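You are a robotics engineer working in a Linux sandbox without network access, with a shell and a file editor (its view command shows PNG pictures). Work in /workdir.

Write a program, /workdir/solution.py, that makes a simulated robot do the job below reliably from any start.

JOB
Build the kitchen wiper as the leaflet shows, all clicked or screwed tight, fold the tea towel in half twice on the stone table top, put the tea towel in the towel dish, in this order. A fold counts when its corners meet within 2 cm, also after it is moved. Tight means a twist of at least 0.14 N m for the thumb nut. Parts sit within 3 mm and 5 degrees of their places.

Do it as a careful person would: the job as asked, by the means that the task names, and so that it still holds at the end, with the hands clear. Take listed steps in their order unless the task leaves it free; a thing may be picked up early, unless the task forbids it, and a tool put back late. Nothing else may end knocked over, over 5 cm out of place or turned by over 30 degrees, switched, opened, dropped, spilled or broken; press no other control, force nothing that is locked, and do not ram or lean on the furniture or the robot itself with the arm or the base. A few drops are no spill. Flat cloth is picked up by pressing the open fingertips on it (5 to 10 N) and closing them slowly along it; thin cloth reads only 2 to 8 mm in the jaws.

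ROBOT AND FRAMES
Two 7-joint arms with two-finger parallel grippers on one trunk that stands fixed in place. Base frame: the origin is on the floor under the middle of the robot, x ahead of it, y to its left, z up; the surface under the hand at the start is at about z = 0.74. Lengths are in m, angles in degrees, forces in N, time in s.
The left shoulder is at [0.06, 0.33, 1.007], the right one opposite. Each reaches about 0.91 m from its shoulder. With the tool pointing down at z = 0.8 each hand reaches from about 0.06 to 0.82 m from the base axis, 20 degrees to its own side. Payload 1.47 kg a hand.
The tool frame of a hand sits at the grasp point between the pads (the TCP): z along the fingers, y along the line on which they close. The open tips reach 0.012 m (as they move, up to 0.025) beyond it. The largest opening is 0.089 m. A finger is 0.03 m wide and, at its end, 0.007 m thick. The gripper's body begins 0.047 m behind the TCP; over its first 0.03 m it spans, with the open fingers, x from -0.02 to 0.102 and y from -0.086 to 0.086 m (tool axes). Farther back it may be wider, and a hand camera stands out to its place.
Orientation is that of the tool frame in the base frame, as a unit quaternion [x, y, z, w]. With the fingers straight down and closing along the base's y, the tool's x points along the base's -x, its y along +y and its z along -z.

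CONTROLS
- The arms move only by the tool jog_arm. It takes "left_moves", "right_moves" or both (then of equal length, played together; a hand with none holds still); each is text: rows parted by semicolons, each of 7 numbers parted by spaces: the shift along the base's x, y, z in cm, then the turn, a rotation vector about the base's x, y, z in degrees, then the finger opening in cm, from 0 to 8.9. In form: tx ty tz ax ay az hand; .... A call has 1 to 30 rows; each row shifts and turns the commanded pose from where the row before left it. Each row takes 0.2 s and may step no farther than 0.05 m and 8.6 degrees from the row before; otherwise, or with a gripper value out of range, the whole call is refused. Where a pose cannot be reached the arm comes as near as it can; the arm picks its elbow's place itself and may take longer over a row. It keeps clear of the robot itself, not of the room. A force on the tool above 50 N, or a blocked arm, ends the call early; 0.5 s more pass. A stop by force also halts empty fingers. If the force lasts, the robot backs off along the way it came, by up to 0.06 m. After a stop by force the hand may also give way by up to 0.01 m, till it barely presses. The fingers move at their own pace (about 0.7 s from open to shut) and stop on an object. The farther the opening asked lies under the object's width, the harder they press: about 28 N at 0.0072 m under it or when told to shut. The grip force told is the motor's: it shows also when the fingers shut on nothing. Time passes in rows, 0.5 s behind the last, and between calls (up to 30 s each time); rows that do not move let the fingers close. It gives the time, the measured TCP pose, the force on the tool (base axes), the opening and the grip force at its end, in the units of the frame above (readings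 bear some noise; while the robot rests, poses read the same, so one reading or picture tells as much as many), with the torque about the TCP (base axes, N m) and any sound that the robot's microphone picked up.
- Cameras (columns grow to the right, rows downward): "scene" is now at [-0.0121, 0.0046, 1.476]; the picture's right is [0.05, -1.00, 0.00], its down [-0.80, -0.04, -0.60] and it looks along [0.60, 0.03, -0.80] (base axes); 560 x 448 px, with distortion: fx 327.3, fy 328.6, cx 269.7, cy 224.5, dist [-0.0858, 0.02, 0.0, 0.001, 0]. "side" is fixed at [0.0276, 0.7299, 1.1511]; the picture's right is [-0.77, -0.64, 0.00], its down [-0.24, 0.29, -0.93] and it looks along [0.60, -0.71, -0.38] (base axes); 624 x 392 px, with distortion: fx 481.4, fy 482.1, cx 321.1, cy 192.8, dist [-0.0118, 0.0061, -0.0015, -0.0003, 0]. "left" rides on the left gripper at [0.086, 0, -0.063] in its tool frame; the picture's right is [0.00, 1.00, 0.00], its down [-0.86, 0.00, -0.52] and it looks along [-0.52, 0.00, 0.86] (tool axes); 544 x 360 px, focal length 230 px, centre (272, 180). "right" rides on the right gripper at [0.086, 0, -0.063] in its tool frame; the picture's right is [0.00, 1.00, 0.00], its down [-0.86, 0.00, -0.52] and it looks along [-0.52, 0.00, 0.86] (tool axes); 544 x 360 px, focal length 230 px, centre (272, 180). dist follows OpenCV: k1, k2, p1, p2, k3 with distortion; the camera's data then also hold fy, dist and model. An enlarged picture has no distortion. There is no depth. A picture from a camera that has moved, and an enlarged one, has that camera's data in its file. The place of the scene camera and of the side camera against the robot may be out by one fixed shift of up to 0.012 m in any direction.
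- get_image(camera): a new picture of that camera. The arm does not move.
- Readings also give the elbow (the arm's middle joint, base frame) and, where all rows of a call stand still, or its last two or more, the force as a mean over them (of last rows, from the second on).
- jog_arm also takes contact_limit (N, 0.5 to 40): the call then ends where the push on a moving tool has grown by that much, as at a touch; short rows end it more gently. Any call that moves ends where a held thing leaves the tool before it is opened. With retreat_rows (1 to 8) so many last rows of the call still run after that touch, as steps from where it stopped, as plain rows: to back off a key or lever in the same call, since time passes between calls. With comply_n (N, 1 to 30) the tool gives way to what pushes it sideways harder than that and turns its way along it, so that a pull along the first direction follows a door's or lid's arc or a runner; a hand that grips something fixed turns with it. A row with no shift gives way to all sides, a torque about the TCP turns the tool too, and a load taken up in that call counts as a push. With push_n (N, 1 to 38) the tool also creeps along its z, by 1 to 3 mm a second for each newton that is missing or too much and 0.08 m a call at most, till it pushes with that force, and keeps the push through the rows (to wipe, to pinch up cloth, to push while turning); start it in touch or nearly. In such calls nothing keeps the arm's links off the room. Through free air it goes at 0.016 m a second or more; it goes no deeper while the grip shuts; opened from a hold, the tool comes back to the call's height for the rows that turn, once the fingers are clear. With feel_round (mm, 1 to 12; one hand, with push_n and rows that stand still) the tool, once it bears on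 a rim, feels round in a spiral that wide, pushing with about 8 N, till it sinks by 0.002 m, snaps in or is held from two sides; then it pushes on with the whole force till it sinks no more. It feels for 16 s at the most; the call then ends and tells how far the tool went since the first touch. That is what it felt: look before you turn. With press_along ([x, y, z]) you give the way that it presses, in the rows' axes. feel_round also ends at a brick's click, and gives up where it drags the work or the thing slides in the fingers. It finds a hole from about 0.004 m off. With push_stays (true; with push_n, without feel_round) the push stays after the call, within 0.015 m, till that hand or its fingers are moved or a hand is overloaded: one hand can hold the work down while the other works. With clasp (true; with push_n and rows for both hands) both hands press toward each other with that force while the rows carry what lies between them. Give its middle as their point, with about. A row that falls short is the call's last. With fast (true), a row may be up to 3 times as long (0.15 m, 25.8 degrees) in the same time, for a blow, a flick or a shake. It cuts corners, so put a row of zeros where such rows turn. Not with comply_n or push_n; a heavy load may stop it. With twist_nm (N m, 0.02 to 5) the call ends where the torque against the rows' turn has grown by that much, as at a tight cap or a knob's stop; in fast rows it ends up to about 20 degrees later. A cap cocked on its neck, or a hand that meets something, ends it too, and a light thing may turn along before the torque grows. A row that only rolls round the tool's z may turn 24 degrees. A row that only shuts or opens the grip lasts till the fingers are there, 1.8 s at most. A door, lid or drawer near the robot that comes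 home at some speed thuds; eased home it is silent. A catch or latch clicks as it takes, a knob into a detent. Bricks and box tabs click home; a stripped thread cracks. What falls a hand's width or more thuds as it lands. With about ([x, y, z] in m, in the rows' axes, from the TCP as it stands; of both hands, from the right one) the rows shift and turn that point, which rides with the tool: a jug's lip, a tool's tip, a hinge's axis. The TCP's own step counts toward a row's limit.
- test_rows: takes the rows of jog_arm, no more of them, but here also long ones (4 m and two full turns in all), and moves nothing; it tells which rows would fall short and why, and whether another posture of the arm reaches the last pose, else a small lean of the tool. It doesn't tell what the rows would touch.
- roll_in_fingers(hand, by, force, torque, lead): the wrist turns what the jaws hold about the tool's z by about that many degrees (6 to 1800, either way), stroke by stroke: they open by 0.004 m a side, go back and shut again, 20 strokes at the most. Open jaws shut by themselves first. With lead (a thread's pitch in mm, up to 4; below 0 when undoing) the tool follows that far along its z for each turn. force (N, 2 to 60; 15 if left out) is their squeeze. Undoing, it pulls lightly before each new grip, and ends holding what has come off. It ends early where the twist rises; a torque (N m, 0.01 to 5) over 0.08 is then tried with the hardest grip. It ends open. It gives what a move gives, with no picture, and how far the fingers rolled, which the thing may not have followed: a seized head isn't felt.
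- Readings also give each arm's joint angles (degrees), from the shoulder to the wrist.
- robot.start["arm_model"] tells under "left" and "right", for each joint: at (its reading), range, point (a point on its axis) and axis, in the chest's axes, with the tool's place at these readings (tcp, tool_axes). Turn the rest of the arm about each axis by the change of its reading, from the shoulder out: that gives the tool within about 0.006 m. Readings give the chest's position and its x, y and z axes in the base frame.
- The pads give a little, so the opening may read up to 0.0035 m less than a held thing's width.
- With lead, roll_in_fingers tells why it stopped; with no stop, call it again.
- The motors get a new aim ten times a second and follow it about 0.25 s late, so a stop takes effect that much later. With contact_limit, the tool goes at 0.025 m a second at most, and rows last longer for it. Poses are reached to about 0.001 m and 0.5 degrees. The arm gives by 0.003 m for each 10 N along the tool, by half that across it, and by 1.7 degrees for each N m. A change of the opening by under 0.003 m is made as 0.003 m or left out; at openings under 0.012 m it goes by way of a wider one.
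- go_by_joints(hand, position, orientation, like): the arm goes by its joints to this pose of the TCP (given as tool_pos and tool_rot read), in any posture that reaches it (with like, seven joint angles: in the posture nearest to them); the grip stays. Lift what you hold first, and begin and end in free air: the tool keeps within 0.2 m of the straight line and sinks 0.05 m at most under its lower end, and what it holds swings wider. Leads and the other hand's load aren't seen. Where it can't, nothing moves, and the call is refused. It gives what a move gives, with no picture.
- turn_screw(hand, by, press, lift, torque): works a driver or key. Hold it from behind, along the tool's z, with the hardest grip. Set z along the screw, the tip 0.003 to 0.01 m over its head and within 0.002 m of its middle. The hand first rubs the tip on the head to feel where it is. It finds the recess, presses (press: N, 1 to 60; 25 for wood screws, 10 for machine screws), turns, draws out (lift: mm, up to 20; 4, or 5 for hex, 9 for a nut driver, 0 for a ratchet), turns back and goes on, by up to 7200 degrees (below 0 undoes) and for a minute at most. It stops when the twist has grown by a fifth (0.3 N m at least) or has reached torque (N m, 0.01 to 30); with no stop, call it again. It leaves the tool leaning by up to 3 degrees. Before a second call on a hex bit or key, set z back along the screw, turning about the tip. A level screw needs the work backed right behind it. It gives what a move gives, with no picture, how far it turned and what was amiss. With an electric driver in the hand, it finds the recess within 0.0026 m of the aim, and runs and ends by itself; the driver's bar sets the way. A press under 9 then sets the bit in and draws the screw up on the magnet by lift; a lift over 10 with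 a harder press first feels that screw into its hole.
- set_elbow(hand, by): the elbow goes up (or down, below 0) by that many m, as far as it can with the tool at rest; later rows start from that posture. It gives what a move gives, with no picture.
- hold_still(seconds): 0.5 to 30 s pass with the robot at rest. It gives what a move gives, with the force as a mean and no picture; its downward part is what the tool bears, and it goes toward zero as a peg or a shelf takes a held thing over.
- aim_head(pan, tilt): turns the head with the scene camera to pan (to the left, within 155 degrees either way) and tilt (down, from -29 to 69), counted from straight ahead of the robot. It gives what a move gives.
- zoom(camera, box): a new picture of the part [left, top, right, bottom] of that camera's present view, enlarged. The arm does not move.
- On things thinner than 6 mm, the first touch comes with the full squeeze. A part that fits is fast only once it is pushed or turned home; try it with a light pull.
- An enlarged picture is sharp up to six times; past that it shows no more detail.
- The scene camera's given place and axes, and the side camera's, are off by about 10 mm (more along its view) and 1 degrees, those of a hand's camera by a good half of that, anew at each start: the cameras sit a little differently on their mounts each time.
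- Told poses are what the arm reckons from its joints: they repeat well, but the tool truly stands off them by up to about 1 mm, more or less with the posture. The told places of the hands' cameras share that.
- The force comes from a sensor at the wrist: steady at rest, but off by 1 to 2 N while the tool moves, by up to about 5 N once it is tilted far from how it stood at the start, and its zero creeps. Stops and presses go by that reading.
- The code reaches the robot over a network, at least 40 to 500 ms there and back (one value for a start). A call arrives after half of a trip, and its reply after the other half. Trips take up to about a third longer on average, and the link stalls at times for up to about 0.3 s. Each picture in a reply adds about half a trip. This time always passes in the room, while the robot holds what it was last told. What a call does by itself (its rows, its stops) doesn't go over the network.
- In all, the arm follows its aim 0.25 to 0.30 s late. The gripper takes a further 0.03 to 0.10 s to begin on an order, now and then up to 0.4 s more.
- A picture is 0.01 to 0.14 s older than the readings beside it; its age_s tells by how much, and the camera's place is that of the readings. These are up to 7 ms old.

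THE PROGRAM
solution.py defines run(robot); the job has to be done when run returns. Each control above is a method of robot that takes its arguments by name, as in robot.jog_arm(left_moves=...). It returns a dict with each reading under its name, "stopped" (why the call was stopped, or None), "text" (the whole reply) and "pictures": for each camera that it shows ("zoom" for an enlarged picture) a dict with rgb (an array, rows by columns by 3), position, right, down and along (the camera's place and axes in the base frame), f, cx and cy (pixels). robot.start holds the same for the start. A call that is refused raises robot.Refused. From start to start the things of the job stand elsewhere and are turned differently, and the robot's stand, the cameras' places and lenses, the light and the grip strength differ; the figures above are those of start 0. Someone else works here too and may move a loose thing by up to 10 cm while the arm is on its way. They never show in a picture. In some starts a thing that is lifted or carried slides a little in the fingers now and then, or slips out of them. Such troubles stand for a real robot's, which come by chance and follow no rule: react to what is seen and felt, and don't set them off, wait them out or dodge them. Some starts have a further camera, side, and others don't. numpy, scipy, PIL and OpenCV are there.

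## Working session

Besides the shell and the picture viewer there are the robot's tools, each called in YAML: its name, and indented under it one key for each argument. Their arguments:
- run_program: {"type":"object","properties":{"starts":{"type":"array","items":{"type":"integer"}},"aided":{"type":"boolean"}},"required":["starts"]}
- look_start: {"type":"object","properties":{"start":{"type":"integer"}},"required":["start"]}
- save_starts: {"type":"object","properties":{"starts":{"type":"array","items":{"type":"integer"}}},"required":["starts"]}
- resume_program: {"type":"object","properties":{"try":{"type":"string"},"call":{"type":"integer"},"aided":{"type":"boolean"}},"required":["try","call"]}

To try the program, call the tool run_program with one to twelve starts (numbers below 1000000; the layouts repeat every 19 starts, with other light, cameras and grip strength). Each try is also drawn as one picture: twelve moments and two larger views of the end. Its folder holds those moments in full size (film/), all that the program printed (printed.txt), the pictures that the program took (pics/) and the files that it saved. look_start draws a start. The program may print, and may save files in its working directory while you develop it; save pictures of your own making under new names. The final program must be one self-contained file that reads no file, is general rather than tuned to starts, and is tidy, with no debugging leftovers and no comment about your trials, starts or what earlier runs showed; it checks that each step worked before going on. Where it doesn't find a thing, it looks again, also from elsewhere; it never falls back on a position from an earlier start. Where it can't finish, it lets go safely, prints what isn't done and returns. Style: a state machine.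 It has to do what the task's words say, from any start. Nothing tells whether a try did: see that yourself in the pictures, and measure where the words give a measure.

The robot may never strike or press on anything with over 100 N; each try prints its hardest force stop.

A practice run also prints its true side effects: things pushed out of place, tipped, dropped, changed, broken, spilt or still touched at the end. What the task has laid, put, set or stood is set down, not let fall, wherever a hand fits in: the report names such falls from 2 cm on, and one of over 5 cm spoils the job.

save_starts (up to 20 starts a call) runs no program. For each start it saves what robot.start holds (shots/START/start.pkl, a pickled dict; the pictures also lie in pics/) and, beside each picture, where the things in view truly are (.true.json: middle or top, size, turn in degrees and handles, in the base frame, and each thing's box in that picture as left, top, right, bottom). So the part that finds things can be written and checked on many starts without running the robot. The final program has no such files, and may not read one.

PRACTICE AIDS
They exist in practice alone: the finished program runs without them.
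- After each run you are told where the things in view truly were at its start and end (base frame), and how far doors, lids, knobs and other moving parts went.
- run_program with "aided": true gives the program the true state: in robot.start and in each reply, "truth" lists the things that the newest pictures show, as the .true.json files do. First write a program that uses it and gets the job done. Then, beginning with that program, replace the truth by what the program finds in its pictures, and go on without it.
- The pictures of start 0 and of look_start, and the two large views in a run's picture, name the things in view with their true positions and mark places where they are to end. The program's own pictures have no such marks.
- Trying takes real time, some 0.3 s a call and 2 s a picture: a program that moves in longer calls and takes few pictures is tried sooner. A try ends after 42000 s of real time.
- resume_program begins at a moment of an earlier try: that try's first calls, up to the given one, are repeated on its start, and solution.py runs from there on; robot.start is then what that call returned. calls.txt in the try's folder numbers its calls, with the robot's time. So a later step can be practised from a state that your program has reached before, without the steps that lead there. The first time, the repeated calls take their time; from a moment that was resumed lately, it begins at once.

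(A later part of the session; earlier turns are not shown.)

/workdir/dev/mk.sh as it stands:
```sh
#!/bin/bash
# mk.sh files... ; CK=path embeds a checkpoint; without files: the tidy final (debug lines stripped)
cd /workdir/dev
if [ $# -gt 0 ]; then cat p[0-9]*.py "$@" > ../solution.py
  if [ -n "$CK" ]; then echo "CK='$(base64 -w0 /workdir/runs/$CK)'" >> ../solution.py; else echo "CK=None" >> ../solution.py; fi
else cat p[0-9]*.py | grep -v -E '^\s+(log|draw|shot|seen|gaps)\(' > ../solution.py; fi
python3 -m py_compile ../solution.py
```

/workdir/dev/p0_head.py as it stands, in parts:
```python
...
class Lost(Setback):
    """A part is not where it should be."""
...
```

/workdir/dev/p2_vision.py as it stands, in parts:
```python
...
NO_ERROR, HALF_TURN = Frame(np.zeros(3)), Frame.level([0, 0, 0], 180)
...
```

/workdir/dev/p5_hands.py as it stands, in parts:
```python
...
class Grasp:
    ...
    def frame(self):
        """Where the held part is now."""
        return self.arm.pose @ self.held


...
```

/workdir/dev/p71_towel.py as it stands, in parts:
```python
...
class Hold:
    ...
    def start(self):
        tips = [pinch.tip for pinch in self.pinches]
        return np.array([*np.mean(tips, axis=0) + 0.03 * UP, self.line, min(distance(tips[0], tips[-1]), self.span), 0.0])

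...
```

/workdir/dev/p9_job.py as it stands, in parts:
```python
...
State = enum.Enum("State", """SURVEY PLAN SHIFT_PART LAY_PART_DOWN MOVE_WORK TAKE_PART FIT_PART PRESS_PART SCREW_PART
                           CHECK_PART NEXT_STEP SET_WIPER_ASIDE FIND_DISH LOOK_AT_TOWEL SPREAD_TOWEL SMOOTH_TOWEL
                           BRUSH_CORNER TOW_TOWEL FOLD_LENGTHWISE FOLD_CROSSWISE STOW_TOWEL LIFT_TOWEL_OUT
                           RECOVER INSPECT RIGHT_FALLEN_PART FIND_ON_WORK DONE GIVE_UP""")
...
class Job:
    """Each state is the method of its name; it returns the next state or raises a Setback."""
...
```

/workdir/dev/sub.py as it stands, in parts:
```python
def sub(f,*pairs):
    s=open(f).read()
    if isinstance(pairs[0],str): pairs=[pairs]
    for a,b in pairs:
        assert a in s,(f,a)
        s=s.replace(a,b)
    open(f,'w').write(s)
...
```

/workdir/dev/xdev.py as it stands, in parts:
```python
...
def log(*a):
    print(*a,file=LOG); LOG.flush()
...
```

```bash
cd /workdir/dev; cat p71_towel.py; cat t_lo.py
```

```text
# ---------------------------------------------------------------- handling cloth

NO_LEAN = np.zeros(3)
ARM_GAP, MAKE_ROOM, CLOTH_HOVER = 0.135, (0, 9, 18, 27), 0.055
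PINCH_OPENING, PINCH_FORCE, PITCHES = 0.035, 8, (0, 7, -7, 14, -14)
LANDING, FLAP = 0.007, 0.03
HANG, HANG_TILTS, HAUL_TILT, TUFT_HEIGHT = 0.23, (0, 15, 30), 30, 0.014


def fingertips(opening):
    """The corners of the fingers' ends, in the tool frame."""
    half = opening / 2 / MM + 7
    return block((-15, 15), (-half, half), (tip_length(opening) / MM,))


def tip_of(tool, opening=0.0):
    """The middle of the fingertips, at the height of their lowest edge."""
    tips = tool.world(fingertips(opening))
    return at_height(tips.mean(axis=0), tips[:, 2].min())


def tip_frame(tip, yaw, lean=NO_LEAN, opening=0.0):
    tool = tool_frame(np.zeros(3), yaw, lean)
    return tool.shifted(tip - tip_of(tool, opening))


def reaching(arm, tip, yaw, lean, least=0):
    """The pose with shut fingertips at a point, leant outwards as far as the arm needs it; else None."""
    for extra in range(least, 50, 3):
        pose = tip_frame(tip, yaw, lean + lean_towards(arm.azimuth(tip), extra))
        if can_take(arm, pose):
            return pose
        if arm.spare_reach(pose) == -1:
            break
    return None


def arms_gap(stage):
    """The distance between the two arms' middle lines when they have these poses."""
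    balls = [arm.balls(pose) for arm, pose in stage.items()]
    return spatial.distance.cdist(*balls).min() if len(balls) == 2 else np.inf


@dataclass
class Pinch:
    """Where and how a hand gathers a ridge of cloth; the ridge runs along `yaw`."""

    arm: Arm
    tip: np.ndarray
    yaw: float
    pitch: float
    opening: float

    @property
    def pose(self):
        return tip_frame(self.tip, self.yaw, lean_towards(self.yaw, self.pitch), self.opening)

    @property
    def cost(self):
        return abs(self.pitch) / 10 + abs(self.arm.roll(self.pose) - 180) / 90


def near_first(pinches):
    return sorted(pinches, key=lambda pinch: pinch.tip[0])


@dataclass
class Hold:
    """One hand or two on an edge or a crease of the towel.

    A stage of its way is (x, y, z, line, span, tilt): the middle between the fingertips, the bearing
    from the first hand to the second, their distance, and the fingers' lean to the left of that line.
    """

    pinches: list
    line: float
    span: float
    drop: float
    slack: float = 0.008

    @property
    def arms(self):
        return [pinch.arm for pinch in self.pinches]

    @property
    def start(self):
        tips = [pinch.tip for pinch in self.pinches]
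        return np.array([*np.mean(tips, axis=0) + 0.03 * UP, self.line, min(distance(tips[0], tips[-1]), self.span), 0.0])

    def poses(self, stage):
        """The hands' poses at a stage, or None if they cannot take it. The nearer one leans out of the other arm's way."""
        line, span, tilt = stage[3:]
        splay = np.clip((0.16 - span) / 0.003, 0, 20) * (len(self.pinches) - 1)
        for room in MAKE_ROOM:
            poses = {}
            for pinch, side in zip(self.pinches, (-1, 1)):
                yaw = line + 180 * round((pinch.yaw - self.line) / 180)
                offset, lean = side * span / 2 * heading(line), lean_towards(line + 90, tilt) + lean_towards(line, -side * splay)
                poses[pinch.arm] = reaching(pinch.arm, stage[:3] + offset, yaw, lean, room * (offset[0] < 0))
            if not all(poses.values()):
                break
            if arms_gap(poses) > ARM_GAP:
                return poses
        return None

    def way(self, *stages):
        """The poses at short steps through the stages."""
        yield self.poses(stages[0])
        for start, end in zip(stages, stages[1:]):
            count = math.ceil(max(np.linalg.norm((end - start)[:3]) / 0.06, *abs(end - start)[[3, 5]] / 15, 1))
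            yield from map(self.poses, np.linspace(start, end, count + 1)[1:])


@dataclass
class Lay:
    """A way to lay hanging cloth down: the hands move along `course` and finish at `end`.

    With `outside`, the cloth is first let down beside the table, at that x, so that the table's edge
    strokes it flat. With `unrolls`, the pinches, which leave a flap beyond the fingers, are unrolled at the end.
    """

    hold: Hold
    end: np.ndarray
    course: float
    line: float
    tilt: float = 0.0
    outside: float = None
    unrolls: bool = False

    @property
    def unrolling(self):
        return (FLAP + 0.012) * heading(self.course)

    @property
    def hanging(self):
        """Where the hands are when the cloth hangs free."""
        hold, ahead = self.hold, heading(self.course)
        if self.outside:
            run = (self.end[..., :1] - self.outside + hold.span / 2 * abs(ahead[1])) / ahead[0]
            return self.end - run * ahead + (hold.drop + 0.05) * UP
        return self.end - (hold.drop + 0.045) * ahead + (hold.drop + 0.015) * UP

    def stages(self, span):
        """From hanging free to landed; a last step back lays the flap beyond the fingers out ahead."""
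        way = [self.hanging, self.hanging - 0.15 * UP if self.outside else (self.hanging + self.end) / 2]
        beyond = self.end + (FLAP - 0.02) * (heading(self.course) + 1.15 * UP)
        way += [beyond, self.end - 0.003 * UP] if self.unrolls else [self.end]
        stages = [np.array([*middle, self.line, span, 0.0]) for middle in way]
        stages[-1][5] = self.tilt * np.sign(wrap(self.line - self.course))
        return stages

    def may_reach(self):
        """For each of many ends, whether the hands' distances from their shoulders leave a chance."""
        hold, chance = self.hold, True
        landing = (self.end + self.unrolling, 0.715) if self.unrolls else (self.end, 0.85)
        for (arm, side), (middles, farthest) in itertools.product(zip(hold.arms, (-1, 1)), (landing, (self.hanging, 0.88))):
            reach = np.hypot(*(middles + side * hold.span / 2 * heading(self.line) - arm.shoulder)[:, :2].T)
            chance &= (NEAREST < reach) & (reach < farthest)
        return chance

    def lands_upright(self):
        poses = self.hold.poses(self.stages(self.hold.span)[-1])
        return all(pose.tilt < 0.5 and can_take(arm, pose.shifted(self.unrolling))
                   for arm, pose in poses.items())

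    @property
    def lift(self):
        start = self.hold.start
        hanging = self.stages(start[4])[0]
        risen = start + 0.2 * (hanging - start)
        risen[2] = min(hanging[2], start[2] + 0.15)
        return [start, risen, hanging]

    def footprint(self, width):
        """Points on the place where the cloth will lie."""
        along, across = np.meshgrid(np.linspace(-self.hold.drop, 0.03 + 1.6 * FLAP * self.unrolls, 16),
                                    np.linspace(-width / 2, width / 2, 16))
        return Frame.level(self.end, self.course).world(np.c_[along.ravel(), across.ravel(), 0 * along.ravel()])


@dataclass
class Haul:
    """A way to lay hanging layers down so that they do not fan out.

    They are let down beside the table, at `outside` along x, and then drawn up over its edge
    along `course`, with the fingertips at `height`. The hand leans the way that it pulls:
    by `tilt` while they hang, and more and more on the way.
    """

    hold: Hold
    outside: float
    end: np.ndarray
    course: float
    line: float
    height: float
    tilt: float

    @property
    def stages(self):
        """From hanging free to landed."""
        ahead, side = heading(self.course), np.sign(wrap(self.line - self.course))
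        beside = at_height(self.end - (self.end[0] - self.outside) / ahead[0] * ahead, TABLE_Z)
        arrived = at_height(self.end - 0.6 * (TABLE_Z + self.height - self.end[2]) * ahead, TABLE_Z + self.height)
        way = ((beside + HANG * UP, self.tilt), (beside + self.height * UP, self.tilt), (arrived, HAUL_TILT), (self.end, HAUL_TILT))
        return [np.array([*tip, self.line, 0.0, side * tilt]) for tip, tilt in way]

    @property
    def lift(self):
        start, risen = self.hold.start, self.hold.start
        risen[2] = TABLE_Z + HANG
        return [start, risen, self.stages[0]]

    @property
    def way(self):
        return self.hold.way(*self.lift, *self.stages[1:])

    @property
    def cost(self):
        """It is best to turn the hand little, and to keep the wrist far from the ends of its turn."""
        strain = max(abs(arm.roll(pose) - 180) for stage in self.way for arm, pose in stage.items())
        return strain + abs(self.line - self.hold.line) / 2


class ClothHands:
    """Pinches, slides, hangs and lays down cloth."""

    def __init__(self, hands):
        self.hands, self.bench, self.body = hands, hands.bench, hands.body
        self.cloth = None
        self.obstacles = None
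        self.holders = []
        self.false_alarm = False
        self.pitches = PITCHES

    def is_free(self, stage, opening=0.0):
        """Whether the hands keep clear of each other and of the things on the table."""
        return bool(stage) and arms_gap(stage) > ARM_GAP and all(
            hand_gaps(pose, opening, self.obstacles).min() > 0.008 for pose in stage.values())

    def is_passable(self, way):
        before = None
        for stage in way:
            if not self.is_free(stage) or (before and any(
                    abs(arm.roll(stage[arm]) - arm.roll(before[arm])) > 90 for arm in stage)):
                return False
            before = stage
        return True

    def can_come(self, arm, stage):
        """Whether a hand gets from its parking place to its pose, and back, while the other one has its own."""
        parking = PARKING[arm.side]
        route = [parking, *self.hands.waypoints(arm, parking, stage[arm].raised(CLOTH_HOVER), TRAVEL_Z), stage[arm]]
        return all(arms_gap({**stage, arm: pose}) > ARM_GAP - 0.01
                   for start, end in zip(route, route[1:]) for pose in arm.poses_between(start, end, 0.04))

    def pinches(self, arm, tip, ridge, pitches=(), opening=PINCH_OPENING, z=CLOTH_Z):
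        """The ways in which a hand can pinch at a place, with its camera to either side."""
        found = []
        for turn, sign in ((0, 1), (180, -1)):
            ways = (Pinch(arm, at_height(tip, z), ridge + turn, sign * pitch, opening) for pitch in pitches or self.pitches)
            found += itertools.islice((way for way in ways if can_take(arm, way.pose.raised(CLOTH_HOVER))
                                       and self.is_free({arm: way.pose}, opening)), 1)
        return sorted(found, key=lambda pinch: pinch.cost)

    def pairs(self, tips, ridges):
        """The ways in which the two hands can pinch at two places, best first."""
        pairs = [pair for arms in (self.body.arms, self.body.arms[::-1])
                 for pair in itertools.product(*map(self.pinches, arms, tips, ridges)) if self.aside(*near_first(pair))]
        return sorted(pairs, key=lambda pair: sum(pinch.cost - 10 * pinch.tip[1] * pinch.arm.shoulder[1] for pinch in pair))

    def aside(self, pinch, other):
        """The pose in which a hand that has pinched leaves room for the other one, or None."""
        tilt = np.clip((0.24 - distance(pinch.tip, other.tip)) / 0.003, 0, 30)
        lean = lean_towards(pinch.yaw, pinch.pitch) + lean_towards(bearing(other.tip - pinch.tip), tilt)
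        poses = (reaching(pinch.arm, pinch.tip + 0.008 * UP, pinch.yaw, lean, room) for room in MAKE_ROOM)
        stages = ({pinch.arm: pose, other.arm: other.pose} for pose in poses if pose)
        return next((stage[pinch.arm] for stage in stages if arms_gap(stage) > ARM_GAP and self.can_come(other.arm, stage)), None)

    def hover(self, arm, pose, opening, alone):
        """Bring a hand over the towel, and make sure that the towel still lies as it was seen."""
        self.hands.go(arm, pose.raised(CLOTH_HOVER), opening, alone)
        cloth, place = self.cloth, at_height(tip_of(pose, opening), CLOTH_Z)
        plan = Plan(self.hands.eyes[arm].look([place], 0.09), place - 0.08, place + 0.08, cloth.plan.z, 2 * MM,
                    self.bench.blinds)
        steep = plan.seen & (plan.slant < 1.2)
        points, green = plan.points(steep), plan.mask("green")[steep]
        inside = cloth.plan.sample(ndimage.binary_erosion(cloth.green, iterations=4), points)
        outside = ~cloth.plan.sample(ndimage.binary_dilation(cloth.mask, iterations=6), points)
        mismatch = np.mean((inside & ~green) | (outside & green))
        log("  hover", round(mismatch, 3))
        if mismatch > 0.22 and not self.false_alarm:
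            self.false_alarm = True
            raise Lost("the towel seems to have been moved")

    def touch_down(self, arm, pose, force, thickness=0.012):
        if arm.lower(pose.raised(-0.005), force) > thickness + 0.005:
            raise Lost("the fingers met something on their way to the towel")

    def pinch(self, pinch):
        """Pinch up the cloth. Fingers that get a poor grip try again wider and harder, and after a miss more upright."""
        arm = pinch.arm
        self.gather(pinch, PINCH_FORCE)
        if not 0.0019 <= arm.width < 0.007 or arm.reading("finger_force") < 12:
            arm.stay(opening=arm.width + 0.012)
            arm.move(arm.aim.raised(0.015))
            self.gather(replace(pinch, opening=pinch.opening + 0.01), 10)
        self.pitches = PITCHES if arm.holds_something else PITCHES[:3]
        self.check_grip([arm], "did not pinch up the towel")

    def gather(self, pinch, force):
        """Press both fingertips evenly on the cloth and shut them along it."""
        arm = pinch.arm
        arm.reach(pinch.pose.raised(0.015), opening=pinch.opening)
        arm.stay(2)
        idle_force, idle_torque = arm.force, arm.torque
        self.touch_down(arm, pinch.pose, 3)
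        arm.push(force)
        for _ in range(4):
            tip, load = tip_of(arm.aim, pinch.opening), arm.force - idle_force
            torque = arm.torque - idle_torque - np.cross(tip - arm.aim.pos, load)
            uneven = torque @ heading(pinch.yaw) / max(load[2], 1) / (pinch.opening / 2 + 0.0035)
            log("  uneven", round(uneven, 2), (tip - pinch.tip) * 1000)
            if abs(uneven) < 0.45:
                break
            turn = turn_by(0.7 * np.clip(uneven, -1, 1) * heading(pinch.yaw))
            arm.move(Frame(tip + turn @ (arm.aim.pos - tip), turn @ arm.aim.axes), push_n=force)
            arm.stay(2, push_n=force)
        arm.shut_slowly(force)
        arm.back_off(0.006)

    def grip_ridge(self, pinch):
        """Put the open fingers round a standing ridge, just over the cloth, and shut them."""
        arm = pinch.arm
        arm.reach(pinch.pose.raised(0.025), opening=pinch.opening)
        if arm.lower(pinch.pose, 5) > 0.005:
            raise Lost("the fingers met something on their way to the towel")
        arm.stay(opening=0.0)
        self.check_grip([arm], "missed the ridge of the towel")

    def scoop(self, pinch, outwards):
        """Hold folded cloth down with one finger, and fold its crease up against that finger with the other."""
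        arm = pinch.arm
        tool = tool_frame(np.zeros(3), pinch.yaw, lean_towards(pinch.yaw, pinch.pitch) + lean_towards(outwards + 180, 4))
        side = -np.sign(tool.axes[:, 1] @ heading(outwards))
        openings = np.arange(pinch.opening, 0.0115, -0.004)
        poses = [tool.shifted(pinch.tip - tool.world([0, side * opening / 2, tip_length(opening)]))
                 for opening in [*openings, 0.006, 0.006]]
        self.hover(arm, poses[0], pinch.opening, alone=True)
        arm.reach(poses[0].raised(0.02))
        self.touch_down(arm, poses[0], 3)
        poses = [pose.raised(arm.pose.pos[2] - poses[0].pos[2]) for pose in poses[1:]]
        self.body.call("jog_arm", **{f"{arm.side}_moves": arm.rows(poses, [*openings, 0.0])})
        arm.aim, arm.opening = poses[-1], 0.0
        self.check_grip([arm], "did not scoop up the towel")
        if not 0.0036 < arm.width < 0.0058:
            raise Lost("the fingers did not catch the four layers of the towel evenly")

    def take(self, hold):
        """Make the pinches of a hold, one hand after the other."""
        first, *others = near_first(hold.pinches)
        self.hover(first.arm, first.pose, first.opening, alone=True)
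        self.pinch(first)
        for second in others:
            first.arm.move(self.aside(first, second), step=0.01)
            self.hands.go(second.arm, second.pose.raised(CLOTH_HOVER), second.opening, alone=False)
            self.pinch(second)

    def check_grip(self, arms, failure="lost the towel"):
        for arm in arms:
            if not arm.holds_something:
                raise Lost(f"the {arm.side} hand {failure}")
            if arm not in self.holders:
                self.holders.append(arm)

    def follow(self, hold, stages, step):
        way = [stage for stage in hold.way(*stages) if stage]
        stopped = self.body.move_together(way, step)["stopped"]
        self.check_grip(hold.arms)
        if stopped or any(np.linalg.norm(arm.pose.pos - goal.pos) > 0.012 for arm, goal in way[-1].items()):
            for arm in hold.arms:
                arm.aim = arm.pose
            raise Setback("the towel did not get where it was carried")

    def stretch(self, hold, stage):
        """Draw the hands apart until the cloth between them is taut; returns their distance."""
        taut = stage.copy()
        taut[4] = hold.span + hold.slack
        self.body.play({arm: [arm.aim] * 2 for arm in hold.arms})
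        self.body.move_together([hold.poses(taut) or hold.poses(stage)], 0.001, contact_limit=1.5)
        self.check_grip(hold.arms)
        return distance(*(tip_of(arm.pose) for arm in hold.arms))

    def carry_out(self, lay):
        """Pinch the towel, let it hang, lay it down and let go."""
        hold = lay.hold
        self.take(hold)
        self.follow(hold, lay.lift, 0.025)
        span = self.stretch(hold, lay.lift[-1]) if len(hold.pinches) == 2 else 0.0
        shot(self.body, "hang")
        self.follow(hold, lay.stages(span), 0.012)
        shot(self.body, "laid")
        if lay.unrolls:
            self.unpinch(hold.arms, PINCH_OPENING, lay.unrolling)
        else:
            self.release()

    def hang_and_haul(self, haul):
        hold, (arm,) = haul.hold, haul.hold.arms
        self.follow(hold, haul.lift, 0.02)
        arm.stay(5)
        gaps(self.body, "hang", haul)
        self.follow(hold, haul.stages[:2], 0.025)
        shot(self.body, "beside")
        self.follow(hold, haul.stages[1:3], 0.012)
        gaps(self.body, "hauled", haul)
        if arm.lower(hold.poses(haul.stages[3])[arm], 4, 0.012) > 0.008:
            raise Lost("the fingers met something where the towel was to lie")
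        gaps(self.body, "landed", haul)

    def unpinch(self, arms, opening, shift=0.0):
        """Undo pinches: press on the cloth, and open the fingers while they draw it on by a shift."""
        self.holders = []
        for arm in arms:
            arm.lower(arm.aim.raised(-0.008), 2)
        self.body.play({arm: [arm.aim] * 2 for arm in arms}, push_n=5)
        shares = np.linspace(0, 1, 9)[1:]
        openings = list(np.interp(shares, (0.125, 1), (0.013, opening + 0.006)))
        moves = {f"{arm.side}_moves": arm.rows([arm.aim.shifted(share * shift) for share in shares], openings) for arm in arms}
        self.body.call("jog_arm", push_n=5, **moves)
        for arm in arms:
            arm.aim, arm.opening = arm.pose, openings[-1]
        shot(self.body, "unrolled")
        for arm in arms:
            arm.back_off(0.04)

    def release(self):
        """Open the fingers a little and draw them off the cloth along their length."""
        arms, self.holders = self.holders, []
        for arm in arms:
            arm.opening = arm.width + 0.012
        self.body.play({arm: [arm.aim] for arm in arms})
        for back, up in ((0.035, 0.0), (0.0, 0.03)):
            stage = {arm: arm.within_reach(arm.aim.shifted(up * UP - back * arm.aim.axes[:, 2])) for arm in arms}
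            self.body.move_together([stage], 0.01)

    def put_down(self):
        """Lay whatever the hands still hold of the towel on the table, and let go of it."""
        arms = self.holders
        if not arms:
            return
        tip = np.mean([tip_of(arm.aim) for arm in arms], axis=0)
        if tip[2] > TABLE_Z + 0.03 or tip[0] < self.bench.front:
            over = np.array([self.bench.front + 0.1, np.clip(tip[1], -0.1, 0.1), max(tip[2], TABLE_Z + 0.07)])
            shifts = [at_height(tip, over[2]) - tip, over - tip]
            self.body.move_together([{arm: arm.aim.shifted(shift) for arm in arms} for shift in shifts], 0.02)
            shift = np.array([0.15, 0.0, TABLE_Z + TUFT_HEIGHT - over[2]])
            self.body.move_together([{arm: arm.aim.shifted(shift) for arm in arms}], 0.012, contact_limit=5)
        self.release()

    def presses(self, arm, start, end, turn=0.0):
        """The poses with which shut fingers can slide cloth from one place to another and turn it, with their costs."""
        found = []
        for roll, tilt in itertools.product((180, 120, 240), (0, 15, 30)):
            yaw, lean = arm.azimuth(start) + roll, lean_towards(arm.azimuth(start), tilt)
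            poses = [tip_frame(at_height(start, CLOTH_Z), yaw, lean), tip_frame(at_height(end, CLOTH_Z), yaw + turn, lean)]
            if all(can_take(arm, pose.raised(CLOTH_HOVER)) and self.is_free({arm: pose}) for pose in poses):
                found.append((tilt + abs(roll - 180) / 10, arm, *poses))
        return found if min(start[0], end[0]) > self.bench.front + 0.005 else []

    def begin_strokes(self, strokes, thickness):
        """Set shut fingers on the towel at the start of each stroke; returns each hand's end pose, counted from there."""
        ways = [way for arms in (self.body.arms, self.body.arms[::-1])
                for way in itertools.product(*(self.presses(arm, *stroke) for arm, stroke in zip(arms, strokes)))]
        for way in sorted(ways, key=lambda way: sum(cost + 50 * distance(pose.pos, arm.shoulder) for cost, arm, pose, _ in way)):
            stage = {arm: start for _, arm, start, _ in way}
            if arms_gap(stage) > ARM_GAP + 0.02 and all(self.can_come(arm, stage) for arm in stage):
                break
        else:
            return {}
        for index, (arm, start) in enumerate(stage.items()):
            self.hover(arm, start, 0.0, alone=index == 0)
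        for arm, start in stage.items():
            arm.reach(start.raised(thickness + 0.003))
            self.touch_down(arm, start, 2, thickness)
        return {arm: end.shifted(-start.pos) for _, arm, start, end in way}

    def slide(self, *strokes, thickness=0.012):
        """Slide places on the towel over the table, each from a start to an end; returns whether the hands can."""
        ends = self.begin_strokes(strokes, thickness)
        if ends:
            self.body.play({arm: [arm.aim] * 2 for arm in ends}, push_n=4)
            self.body.move_together([{arm: end.shifted(arm.aim.pos) for arm, end in ends.items()}],
                                    0.004 if len(ends) == 2 else 0.01, push_n=4)
        for arm in ends:
            arm.back_off(0.04)
        return bool(ends)

    def brush(self, start, end):
        """Sweep shut fingers along just over the cloth, and press it flat at the end; returns whether a hand can."""
        ends = self.begin_strokes([(start, end)], 0.012)
        for arm, pose in ends.items():
            over = arm.pose.raised(0.0025)
            arm.move(over, pose.shifted(over.pos), step=0.005)
            arm.lower(arm.aim.raised(-0.005), 3)
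            arm.back_off(0.04)
        return bool(ends)
exec(open('/workdir/dev/lib.py').read())
import time
ims=[]
for run in ('073_start119','073_start120','073_start121','073_start123','073_start125','072_start115'):
    d='/workdir/runs/'+run; cks=[l.split()[1] for l in open(d+'/log.txt') if l.startswith('CHECKPOINT') and 'look_at_towel' in l]; pl=sorted(glob.glob(d+'/s*_plan.npz'))
    for k in (-2,-1):
        job=load_ck(run+'/ck%04d.pkl'%int(cks[k])); F=job.folder; F.fingers.cloth=c=load_cloth(pl[k]); F.map_table(); got=[]
        F.fingers.carry_out=got.append; t=time.time()
        try: F.lift_out()
        except Setback as e: print(e)
        print(run,k,round(time.time()-t,1),[round(float(b.merit),2) for b in c.bends],got and got[0].hold.arms[0].side)
        im=np.clip(c.plan.raw*200,0,255).astype(np.uint8); P=lambda p:tuple(c.plan.pixels(p).round().astype(int).tolist())
        for q in c.true: cv2.circle(im,P(q),3,(255,0,255),-1)
        if got: p=got[0].hold.pinches[0]; cv2.line(im,P(p.tip-0.015*heading(p.yaw)),P(p.tip+0.015*heading(p.yaw)),(255,0,0),3)
        m=P(c.middle); ims.append(np.pad(im,((150,150),(150,150),(0,0)))[m[1]:m[1]+300,m[0]:m[0]+300][::-1,::-1])
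sheet(ims,6,scale=0.6)
```

```bash
cd /workdir/dev; diff <(cat old13/p[0-9]*.py) <(cat p[0-9]*.py) | head -230
```

```text
370c370
< NO_ERROR = Frame(np.zeros(3))
---
> NO_ERROR, HALF_TURN = Frame(np.zeros(3)), Frame.level([0, 0, 0], 180)
776a777,783
>     def faces_like(self, frame):
>         return frame.axes[:, 0] @ self.frame.axes[:, 0] > 0
> 
>     def facing_as_before(self, frame):
>         """A new frame for the part; if its outline is the same either way round, the one that is turned less."""
>         return frame @ HALF_TURN if self.kind.reversible and not self.faces_like(frame) else frame
> 
787a795
>     `opening` is how far they have to open so that they do not wedge on the work when they let go.
796a805
>     opening: float = 0.0
812c821
<          *(Seat(PAD, (0, y, 24), (90, 270), 5, 3) for y in PAD_PEGS),
---
>          *(Seat(PAD, (0, y, 24), (90, 270), 5, 3, opening=41) for y in PAD_PEGS),
1000c1009
<     """Tells the head, with two grey studs among its red pegs, from the clamp bar."""
---
>     """Whether two grey studs stand among red pegs there, as on the head but not on the clamp bar."""
1006a1016,1026
> def blade_balance(view, frame, blinds):
>     """Which way round the strip lies under the clamp bar: near 1 as it would at this frame, near -1 the other way."""
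>     pixels = view.project(frame.world(block(range(-114, 115, 4), range(-45, 46), (11,))))
>     pixels = pixels[view.shows(pixels, [*blinds, frame.world(SEATED_BAR)])]
>     red, _, blue = cv2.blur(view.colour, (3, 3))[tuple(pixels.round().astype(int).T[::-1])].T
>     this, other = (np.any([inside_convex(view.hull(way.world(solid)), pixels, 0) for solid in SEATS[0].solids], axis=0)
>                    for way in (frame, frame @ HALF_TURN))
>     agrees = ((blue > 1.08 * red) == this)[this != other]
>     return np.sum(2 * agrees - 1) / (len(agrees) + 100)
> 
> 
1026c1046
<             mistaken = kind in (HEAD, BAR) and has_studs(view, part.frame) != (kind is HEAD)
---
>             mistaken = kind in (BAR, *WORK_KINDS[:2]) and has_studs(view, part.frame) == (kind is BAR)
1508a1529,1531
>         if part.kind in WORK_KINDS[2:HANDLE_STEP + 1] and blade_balance(view, part.frame, blinds) < -0.25:
>             part.frame = part.frame @ HALF_TURN
>             raise Lost("the wiper lies the other way round")
1519,1522c1542
<         new = min(found, key=lambda new: distance(new.middle, part.middle))
<         if part.kind.reversible and abs(wrap(new.frame.yaw - part.frame.yaw)) > 90:
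<             return new.frame @ Frame.level([0, 0, 0], 180)
<         return new.frame
---
>         return part.facing_as_before(min(found, key=lambda new: distance(new.middle, part.middle)).frame)
1594c1614
<     def let_go(self):
---
>     def let_go(self, least_opening=0.0):
1596c1616
<         grasp.arm.stay(opening=max(grasp.part.kind.grip_width * MM + JAW_PLAY / 2, 0.013))
---
>         grasp.arm.stay(opening=max(grasp.part.kind.grip_width * MM + JAW_PLAY / 2, 0.013, least_opening))
1887a1908,1909
>         if arm.width > 3 * MM:
>             raise Lost("the wiper hangs in the fingers")
1948c1970
<             for pose in (tool, tool @ Frame.level([0, 0, 0], 180)):
---
>             for pose in (tool, tool @ HALF_TURN):
2329c2351
<     strokes it flat. The pinches, which leave a flap beyond the fingers, are then unrolled at the end.
---
>     strokes it flat. With `unrolls`, the pinches, which leave a flap beyond the fingers, are unrolled at the end.
2338,2341c2360
< 
<     @property
<     def unrolls(self):
<         return self.outside is not None
---
>     unrolls: bool = False
2351c2370
<         if self.unrolls:
---
>         if self.outside:
2358,2363c2377,2380
<         if self.unrolls:
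<             beyond = self.end + (FLAP - 0.02) * (heading(self.course) + 1.15 * UP)
<             way = [self.hanging - 0.15 * UP, beyond, self.end - 0.003 * UP]
<         else:
<             way = [(self.hanging + self.end) / 2, self.end]
<         stages = [np.array([*middle, self.line, span, 0.0]) for middle in (self.hanging, *way)]
---
>         way = [self.hanging, self.hanging - 0.15 * UP if self.outside else (self.hanging + self.end) / 2]
>         beyond = self.end + (FLAP - 0.02) * (heading(self.course) + 1.15 * UP)
>         way += [beyond, self.end - 0.003 * UP] if self.unrolls else [self.end]
>         stages = [np.array([*middle, self.line, span, 0.0]) for middle in way]
2608c2625,2626
<     def hang_and_lay(self, lay):
---
>     def carry_out(self, lay):
>         """Pinch the towel, let it hang, lay it down and let go."""
2609a2628
>         self.take(hold)
2614a2634,2637
>         if lay.unrolls:
>             self.unpinch(hold.arms, PINCH_OPENING, lay.unrolling)
>         else:
>             self.release()
2825c2848
<             usable = np.flatnonzero(self.has_room(prints, OVERHANG * kind.unrolls) & replace(kind, end=ends).may_reach())
---
>             usable = np.flatnonzero(self.has_room(prints, OVERHANG * bool(kind.outside)) & replace(kind, end=ends).may_reach())
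2867c2890
<         kinds = lays_from(holds, outside=max(self.bench.front - 0.06, 0.195))
---
>         kinds = lays_from(holds, outside=max(self.bench.front - 0.06, 0.195), unrolls=True)
2871,2873c2894
<             self.fingers.take(lay.hold)
<             self.fingers.hang_and_lay(lay)
<             self.fingers.unpinch(lay.hold.arms, PINCH_OPENING, lay.unrolling)
---
>             self.fingers.carry_out(lay)
2949,2951c2970,2972
<     def lift_out(self):
<         """Lift the towel by any point well inside its outline, and lay it down anew on the free table."""
<         cloth, fingers, self.folds = self.cloth, self.fingers, 0
---
>     def lifting_places(self):
>         """Where to lift the towel, best first: a point, the pinch's ridge, and how far the cloth hangs down from there."""
>         cloth, chance = self.cloth, self.chance
2953c2974,2982
<         points = self.chance.permutation(cloth.plan.points(depths > min(45, 0.8 * depths.max())))[:12]
---
>         for bend in sorted(cloth.bends, key=lambda bend: 0.6 * chance.random() - bend.merit):
>             if cloth.plan.sample(depths, [bend.inside(FLAP)])[0] > 20:
>                 yield bend.inside(FLAP), bearing(bend.onward if bend.way == 1 else bend.backward), 0.39
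>         for point in chance.permutation(cloth.plan.points(depths > min(45, 0.8 * depths.max())))[:12]:
>             yield point, chance.uniform(0, 180), 0.3
> 
>     def lift_out(self):
>         """Lift the towel with one hand so that its folds fall out, and lay it down across the free table."""
>         fingers, self.folds = self.fingers, 0
2955,2956c2984,2985
<         for point, ridge in zip(points, self.chance.uniform(0, 180, len(points))):
<             holds = [Hold([pinch], ridge, 0.0, 0.3) for arm in self.body.arms
---
>         for point, ridge, drop in self.lifting_places():
>             holds = [Hold([pinch], ridge, 0.0, drop) for arm in self.body.arms
2958c2987,2988
<             lay = self.best_lay(lays_from(holds), 0.18)
---
>             outwards = 90 * np.sign(wrap(bearing(point - self.cloth.middle) - ridge))
>             lay = self.best_lay(lays_from(holds, (outwards,), unrolls=True), 0.18)
2960,2962c2990,2991
<                 fingers.take(lay.hold)
<                 fingers.hang_and_lay(lay)
<                 return fingers.release()
---
>                 log("  lifted", point, drop)
>                 return fingers.carry_out(lay)
3054,3056c3083
<                 self.fingers.take(lay.hold)
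<                 self.fingers.hang_and_lay(lay)
<                 self.fingers.release()
---
>                 self.fingers.carry_out(lay)
3235c3262,3263
<         bench.work = works[0] if works else bench.work
---
>         if works:
>             bench.work = Part(kind, bench.work.facing_as_before(works[0].frame)) if step else works[0]
3247a3276,3277
>         if part is bench.work and step <= HANDLE_STEP:
>             guesses = list(filter(part.faces_like, guesses))
3355c3385
<         self.hands.let_go()
---
>         self.hands.let_go(builder.seat.opening * MM)
```

```bash
cd /workdir/dev; cat p8_survey.py; cat sumry.sh; cat t_fake.py | head -60
```

```text
# ---------------------------------------------------------------- looking over the table

FORWARD = lean_towards(0, 20)
LEFT_LOOKOUTS = [tool_frame([0.36, 0.08, 1.08], 0), tool_frame([0.60, 0.10, 1.08], 130, FORWARD),
                 tool_frame([0.64, 0.33, 1.08], 215, FORWARD), tool_frame([0.36, 0.42, 1.08], -20)]
RIGHT_LOOKOUTS = [tool_frame([0.38, -0.42, 1.08], 20), tool_frame([0.62, -0.25, 1.08], 180, FORWARD / 2),
                  tool_frame([0.52, -0.06, 1.0], 110)]


class Surveyor:
    """Finds out where everything lies, and how the hand cameras sit."""

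    def __init__(self, hands):
        self.hands, self.bench = hands, hands.bench
        self.left, self.right = hands.body.arms

    def sightings(self, views, kinds, blinds, freedom=ON_TABLE):
        low = (self.bench.front or PARTS_LOW[0], PARTS_LOW[1])
        return [(part, view.pixel_size(part.middle)) for view in views
                for part in find_parts(view, kinds, low, TABLE_HIGH, blinds, freedom)]

    def first_look(self):
        """Work out the left camera's mount, the leaflet's place and the table's edge."""
        bench, eye = self.bench, self.hands.eyes[self.left]
        self.right.take_posture(PARKING["right"])
        self.left.take_posture(LEFT_LOOKOUTS[0])
        views = self.hands.tour(self.left, LEFT_LOOKOUTS)
        rough = merged(self.sightings(views, (HANDLE, BAR, HEAD), (), (30, 30, 15, 0, 0, 20)))
        rough = [Part(part.kind, Frame.level(at_height(part.frame.pos, TABLE_Z), part.frame.yaw)) for part in rough]
        eye.error = mount_error(rough, views)
        views = eye.corrected(views)
        bench.leaflet = Leaflet.find(views)
        bench.front = table_edge(views, (TABLE_LOW[0], -0.6), (0.56, 0.5), 0, 1) + 0.01
        missing = self.find_parts(views, 0)
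        if HEAD in missing:
            raise Lost("the wiper head was not found")
        used = bench.obstacles()[:, 1].max()
        bench.left_end = max(used, table_edge(views, (bench.front, used + 0.01), (bench.front + 0.32, 0.9), 1, -1) - 0.05)
        log("survey", eye.error.pos * 1000, rotation_vector(eye.error.axes))
        long_parts = [part for part in bench.things if not part.kind.is_round]
        near = min((part for part in long_parts if part.kind is not STRIP),
                   key=lambda part: abs(distance(part.middle, self.left.shoulder) - 0.45))
        eye.error = mount_error(long_parts, views + self.close_views(self.left, near, 0.01) * 2)
        log("close", eye.error.pos * 1000, rotation_vector(eye.error.axes))
        views = eye.corrected(views)
        for part in long_parts:
            part.frame = fit_shape(part.kind.shape, part.frame, views, blinds=bench.blinds)[0]
        eye = self.hands.eyes[self.right]
        right_views = self.hands.tour(self.right, RIGHT_LOOKOUTS)
        eye.error = mount_error(long_parts, right_views, measured=True)
        log("right", eye.error.pos * 1000, rotation_vector(eye.error.axes))
        right_views = eye.corrected(right_views)
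        if missing:
            self.find_parts(views + right_views, 0)
        bench.towel = carved(right_views, towel_mask, (0.005, 0.02, 0.035, 0.05), bench)
        bench.dish = find_dish(right_views, bench)

    def close_views(self, arm, part, margin):
        """Pictures of a part from four sides."""
        views = []
        for roll in (300, 220, 140, 60):
            pose = arm.within_reach(tool_frame(at_height(part.middle, 0.85), arm.azimuth(part.middle) + roll))
            self.hands.go(arm, self.bench.leaflet.kept_away(arm, pose), WIDE_OPEN)
            views.append(self.hands.eyes[arm].look(part.frame.world(part.kind.shape.points), margin))
        return views

    def look_again(self, step):
        """Find the work and the parts that are left anew; returns those of them that may have fallen."""
        bench = self.bench
        resting = [replace(thing) for thing in bench.things if thing.lies_flat and thing is not self.hands.handled]
        views = self.hands.tour(self.left, LEFT_LOOKOUTS)
        if self.find_parts(views, step):
            views += self.hands.tour(self.right, RIGHT_LOOKOUTS)
            for kind in self.find_parts(views, step):
                part = bench.work if kind is bench.work.kind else Part(kind, NO_ERROR)
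                if self.refit(part, views, step) and part is not bench.work:
                    bench.parts.append(part)
        return [thing for thing in bench.things if not (thing.lies_flat and any(
            other.kind is thing.kind and distance(other.middle, thing.middle) < 0.006 for other in resting))]

    def find_parts(self, views, step):
        """Find the work and the parts that lie flat on the table; returns the kinds of those that are missing."""
        bench, kind = self.bench, WORK_KINDS[step]
        works = merged(self.sightings(views, [kind] if step else [HEAD, BAR], bench.blinds), 0.6 if step else 0.8)
        works = [work for work in works if work.kind is kind]
        if works:
            bench.work = Part(kind, bench.work.facing_as_before(works[0].frame)) if step else works[0]
        needed = collections.Counter(seat.kind for seat in SEATS[step:])
        parts = merged(self.sightings(views, needed, bench.blinds + (bench.work.solids if step else [])))
        bench.parts = [part for kind in KINDS for part in [part for part in parts if part.kind is kind][:needed[kind]]]
        needed.subtract(part.kind for part in bench.parts)
        return [*needed.elements()] + [WORK_KINDS[step]] * (not works)

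    def refit(self, part, views, step):
        """Find a part in the views, however it lies; returns whether they show it."""
        bench, kind = self.bench, part.kind
        seated = [Part(kind, seat.frames(bench.work.frame)[0]) for seat in SEATS[:step] if seat.kind is kind]
        taken = [other.middle for other in bench.things + seated if other is not part and other.kind.colour == kind.colour]
        guesses = [part.frame, *fallen_guesses(kind, views, (bench.front, PARTS_LOW[1]), TABLE_HIGH, bench.blinds)]
        if part is bench.work and step <= HANDLE_STEP:
            guesses = list(filter(part.faces_like, guesses))
        fallen = fit_fallen(kind, guesses, views, bench.blinds, taken)
        log("  refit", kind.name, round(fallen.merit, 2), fallen.middle, fallen.frame.axes[:, 2])
        if fallen.merit > 0.55:
            part.frame = fallen.frame
        return fallen.merit > 0.55

    def inspect(self, part, step):
        """Look closely at how a part lies."""
        arm = min(self.hands.body.arms, key=lambda arm: max(distance(part.middle, arm.shoulder), 0.72))
        part.inspected = self.refit(part, self.close_views(arm, part, 0.025), step)
#!/bin/bash
# sumry.sh run : one block per start
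for d in $(ls -d /workdir/runs/$1_start* | sort -t t -k3 -n); do echo "== $(basename $d): $(grep -o ' t[0-9.]*' $d/log.txt | tail -1) $(tail -1 $d/printed.txt | cut -c1-${2:-90})"
awk '/^STATE/{s=$2;n=$3; if(s~/spread|smooth|fold|even|stow/)printf "%s ",substr(s,1,6)} /^SETBACK/{printf "\n   !%s(%s) %s\n",s,n,substr($0,9,70)} /^LAY landed/{printf "[%s] ",$4} /^RESULT seen/{match($0,/open [0-9.]*/);printf "%s ",substr($0,RSTART+6,3)} END{print ""}' $d/log.txt | grep -v '^$'; done
# offline: a fake robot that only integrates rows, to catch python errors
exec(open('/workdir/dev/t_tow.py').read().split("if __name__=='__main__':\n    log")[0])
class Fake:
    Refused=KeyError
    def __init__(s,b): s.b=b; s.n=0; s.fail=0
    def go_by_joints(s,hand,position,orientation,like): return {hand+'_tool_pos':position,hand+'_tool_rot':orientation,'text':'','stopped':None}
    def jog_arm(s,**k):
        r={'text':'','stopped':None}; s.n+=1
        for a in s.b.arms:
            if a.side+'_moves' not in k: continue
            p=a.pose; rows=np.array([[float(v) for v in x.split()] for x in k[a.side+'_moves'].split(';')]); assert len(rows)<=30
            for w in rows:
                assert np.linalg.norm(w[:3])<=5 and np.linalg.norm(w[3:6])<=8.6 and 0<=w[6]<=8.9,w
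                p=Frame(p.pos+w[:3]/100,turn_by(w[3:6])@p.axes)
            z=tip_of(p,w[6]/100)[2]
            if z<0.7415: p=p.raised(0.7415-z); r['stopped']='touch' if 'contact_limit' in k else None
            width=max(w[6]/100,0.004) if w[6]>0 or a.width>0 else 0
            if w[6]==0 and a.width>0.01 and s.fail: s.fail-=1; width=0
            r.update({a.side+'_tool_pos':p.pos,a.side+'_tool_rot':Rotation.from_matrix(p.axes).as_quat(),a.side+'_grip_width':width,a.side+'_finger_force':25*(w[6]==0)})
        return r
ClothHands.hover=lambda self,arm,pose,opening,alone:self.hands.go(arm,pose.raised(CLOTH_HOVER),opening,alone)
job=bench_job(0); R=job.body.robot=Fake(job.body); F=job.folder=Folder(job.hands); G=F.fingers; F.map_table()
fr=Frame.level([0.52,0,CLOTH_Z],80); G.cloth=flat(fr,0.34,(1,1))
R.fail=1; print(F.can_be_smoothed()); job.smooth_towel(); print(F.can_be_smoothed()); R.fail=1; job.spread_towel(); F.lift_out(); G.cloth=flat(fr,0.34); job.tow_towel(); job.fold_lengthwise()
R.fail=2
try: job.fold_lengthwise()
except Setback as e: print(e); job.empty_hands()
job.fold_crosswise(); job.stow_towel(); print(R.n)
for p in ('070_start76/s18','070_start93/s28','070_start77/s25','070_start80/s23'):
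    G.cloth=c=load_cloth('/workdir/runs/'+p+'_plan.npz'); F.brushings=0; F.folds=0
    print(p,c.dog_ears,job.brush_corner(),F.can_be_smoothed()); job.spread_towel(); print(F.towed_line); job.spread_towel()
```

```bash
cd /workdir/dev; cat > e.py <<'EOF'
from sub import *
sub('p72_fold.py','''        """Where to lift the towel, best first: a point, the pinch's ridge, and how far the cloth hangs down from there."""
''','''        """Where to lift the towel, best first: a point, the pinch's ridge, and how far the cloth hangs down from there.

        A free corner is best. Those of the folded towel lie at its near end.
        """
''')
sub('p72_fold.py','key=lambda bend: 0.6 * chance.random() - bend.merit):','key=lambda bend: 4 * bend.pos[0] + 0.6 * chance.random() - bend.merit):')
EOF
python3 e.py; python3 t_fake.py 2>&1 | tail -12 | cut -c1-160
cat > xo.py <<'EOF'
SHOTS=False; DRAW=False; STOP=[None,0,False]; FIRST=None; TMAX=1250
INJ={}; CYC=[0,0]
def variant(robot):
    r=np.random.default_rng(int(abs(robot.start['left_tool_pos'][0]*1e4+robot.start['right_tool_pos'][1]*1e6)))
    INJ[int(r.choice([1,2,3]))]='lost'
    if r.random()<0.7: INJ[int(r.choice([4,5,6]))]='flip'
    CYC[1]=int(r.random()<0.5); log('INJECT PLAN',INJ,CYC)
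_plan=Job.plan
def _p(self):
    k=INJ.pop(self.builder.step,None)
    if k=='flip':
        w=self.bench.work; w.frame=w.frame@HALF_TURN; log('INJECT flip')
    if k: log('SETBACK injected',k); raise Lost('injected '+k)
    return _plan(self)
Job.plan=_p
_lat=Job.look_at_towel
def _look(self):
    r=_lat(self)
    if r is (State.DONE,State.STOW_TOWEL)[CYC[1]] and not CYC[0] and self.body.readings['time_s']<T0[0]+750:
        CYC[0]+=1; log('FIRSTDONE'); return State.LIFT_TOWEL_OUT
    return r
Job.look_at_towel=_look
EOF
cp xo.py xo_flip.py; grep -n "HANDLE_STEP" p*.py | head; grep -n "^SEATS" -A12 p3_parts.py; ./mk.sh xdev.py xj.py xo.py
```

```text
  tow [ 0.6367 -0.1821  0.741 ] [ 0.4328 -0.2325  0.741 ] -44.37972845834965 0.052 0.037
126.61156672738507
  edges [(2.43, False, 0.358), (2.02, True, 0.245), (1.33, True, 0.266), (1.38, True, 0.24), (1.22, True, 0.208), (1.15, True, 0.201), (1.1, False, 0.33), (1.17
  tow [ 0.6886 -0.0482  0.741 ] [ 0.7105 -0.257   0.741 ] -38.58739647542147 0.051 0.242
  brushed [0.4339 0.1431 0.741 ]
  slack [2.6, 9.5, 6.0, -0.5, 8.4, 3.9] [0.89, 0.1, 0.0, 0.9]
070_start80/s23 [(array([0.4339, 0.1431, 0.741 ]), array([ 0.8486, -0.529 ,  0.    ]))] State.LOOK_AT_TOWEL False
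  edges [(2.16, True, 0.254), (1.33, True, 0.225), (1.14, True, 0.192), (1.09, True, 0.185), (0.93, False, 0.251), (0.92, False, 0.341), (0.93, False, 0.291), (
  tow [0.6689 0.0762 0.741 ] [0.5227 0.2269 0.741 ] 46.18196039650222 0.052 0.017
58.80880704228868
  edges [(2.16, True, 0.254), (1.33, True, 0.225), (1.14, True, 0.192), (1.09, True, 0.185), (0.93, False, 0.291), (0.93, False, 0.251), (0.9, False, 0.366), (0
  tow [0.6689 0.0762 0.741 ] [0.5227 0.2269 0.741 ] 46.18196039650222 0.052 0.017
p3_parts.py:207:HANDLE_STEP = [seat.kind for seat in SEATS].index(HANDLE)
p3_parts.py:222:    if count <= HANDLE_STEP:
p3_parts.py:227:    if count == HANDLE_STEP + 1:
p3_parts.py:238:    if step <= HANDLE_STEP:
p5_hands.py:188:        if part.kind in WORK_KINDS[2:HANDLE_STEP + 1] and blade_balance(view, part.frame, blinds) < -0.25:
p6_wiper.py:84:            if self.step < HANDLE_STEP:
p6_wiper.py:96:        return HEAD_ROOMS if self.step < HANDLE_STEP else WIPER_ROOMS
p6_wiper.py:360:        if site and distance(work.frame.pos, site.pos) < 0.02 and self.step != HANDLE_STEP:
p8_survey.py:102:        if part is bench.work and step <= HANDLE_STEP:
200:SEATS = [Seat(STRIP, (0, 0, 7), (0,), 27, 3, (0, -48, 0)),
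201-         Seat(BAR, (0, 0, 11), (0, 180), 23, 8, (0, -48, 0)),
202-         *(Seat(BUTTON, (x, 0, 19), (90, 270), 7, 3.5) for x in (-68, 68, -108, 108)),
203-         Seat(HANDLE, (0, 0, 0), (0,), 15, 3, (0, -110, 25)),
204-         *(Seat(NUT, (x, 0, 24), ANY_TURN, 10, 8) for x in STUDS),
205-         *(Seat(PAD, (0, y, 24), (90, 270), 5, 3, opening=41) for y in PAD_PEGS),
206-         Seat(EYELET, (0, EYE, 6), (90, 270), 10, 7.5, press_at=(0, 6, 0))]
207-HANDLE_STEP = [seat.kind for seat in SEATS].index(HANDLE)
208-
209-
210-def work_kind(count):
211-    """The wiper after so many steps, known by the outline of its uppermost long parts."""
212-    if count == 0:
```

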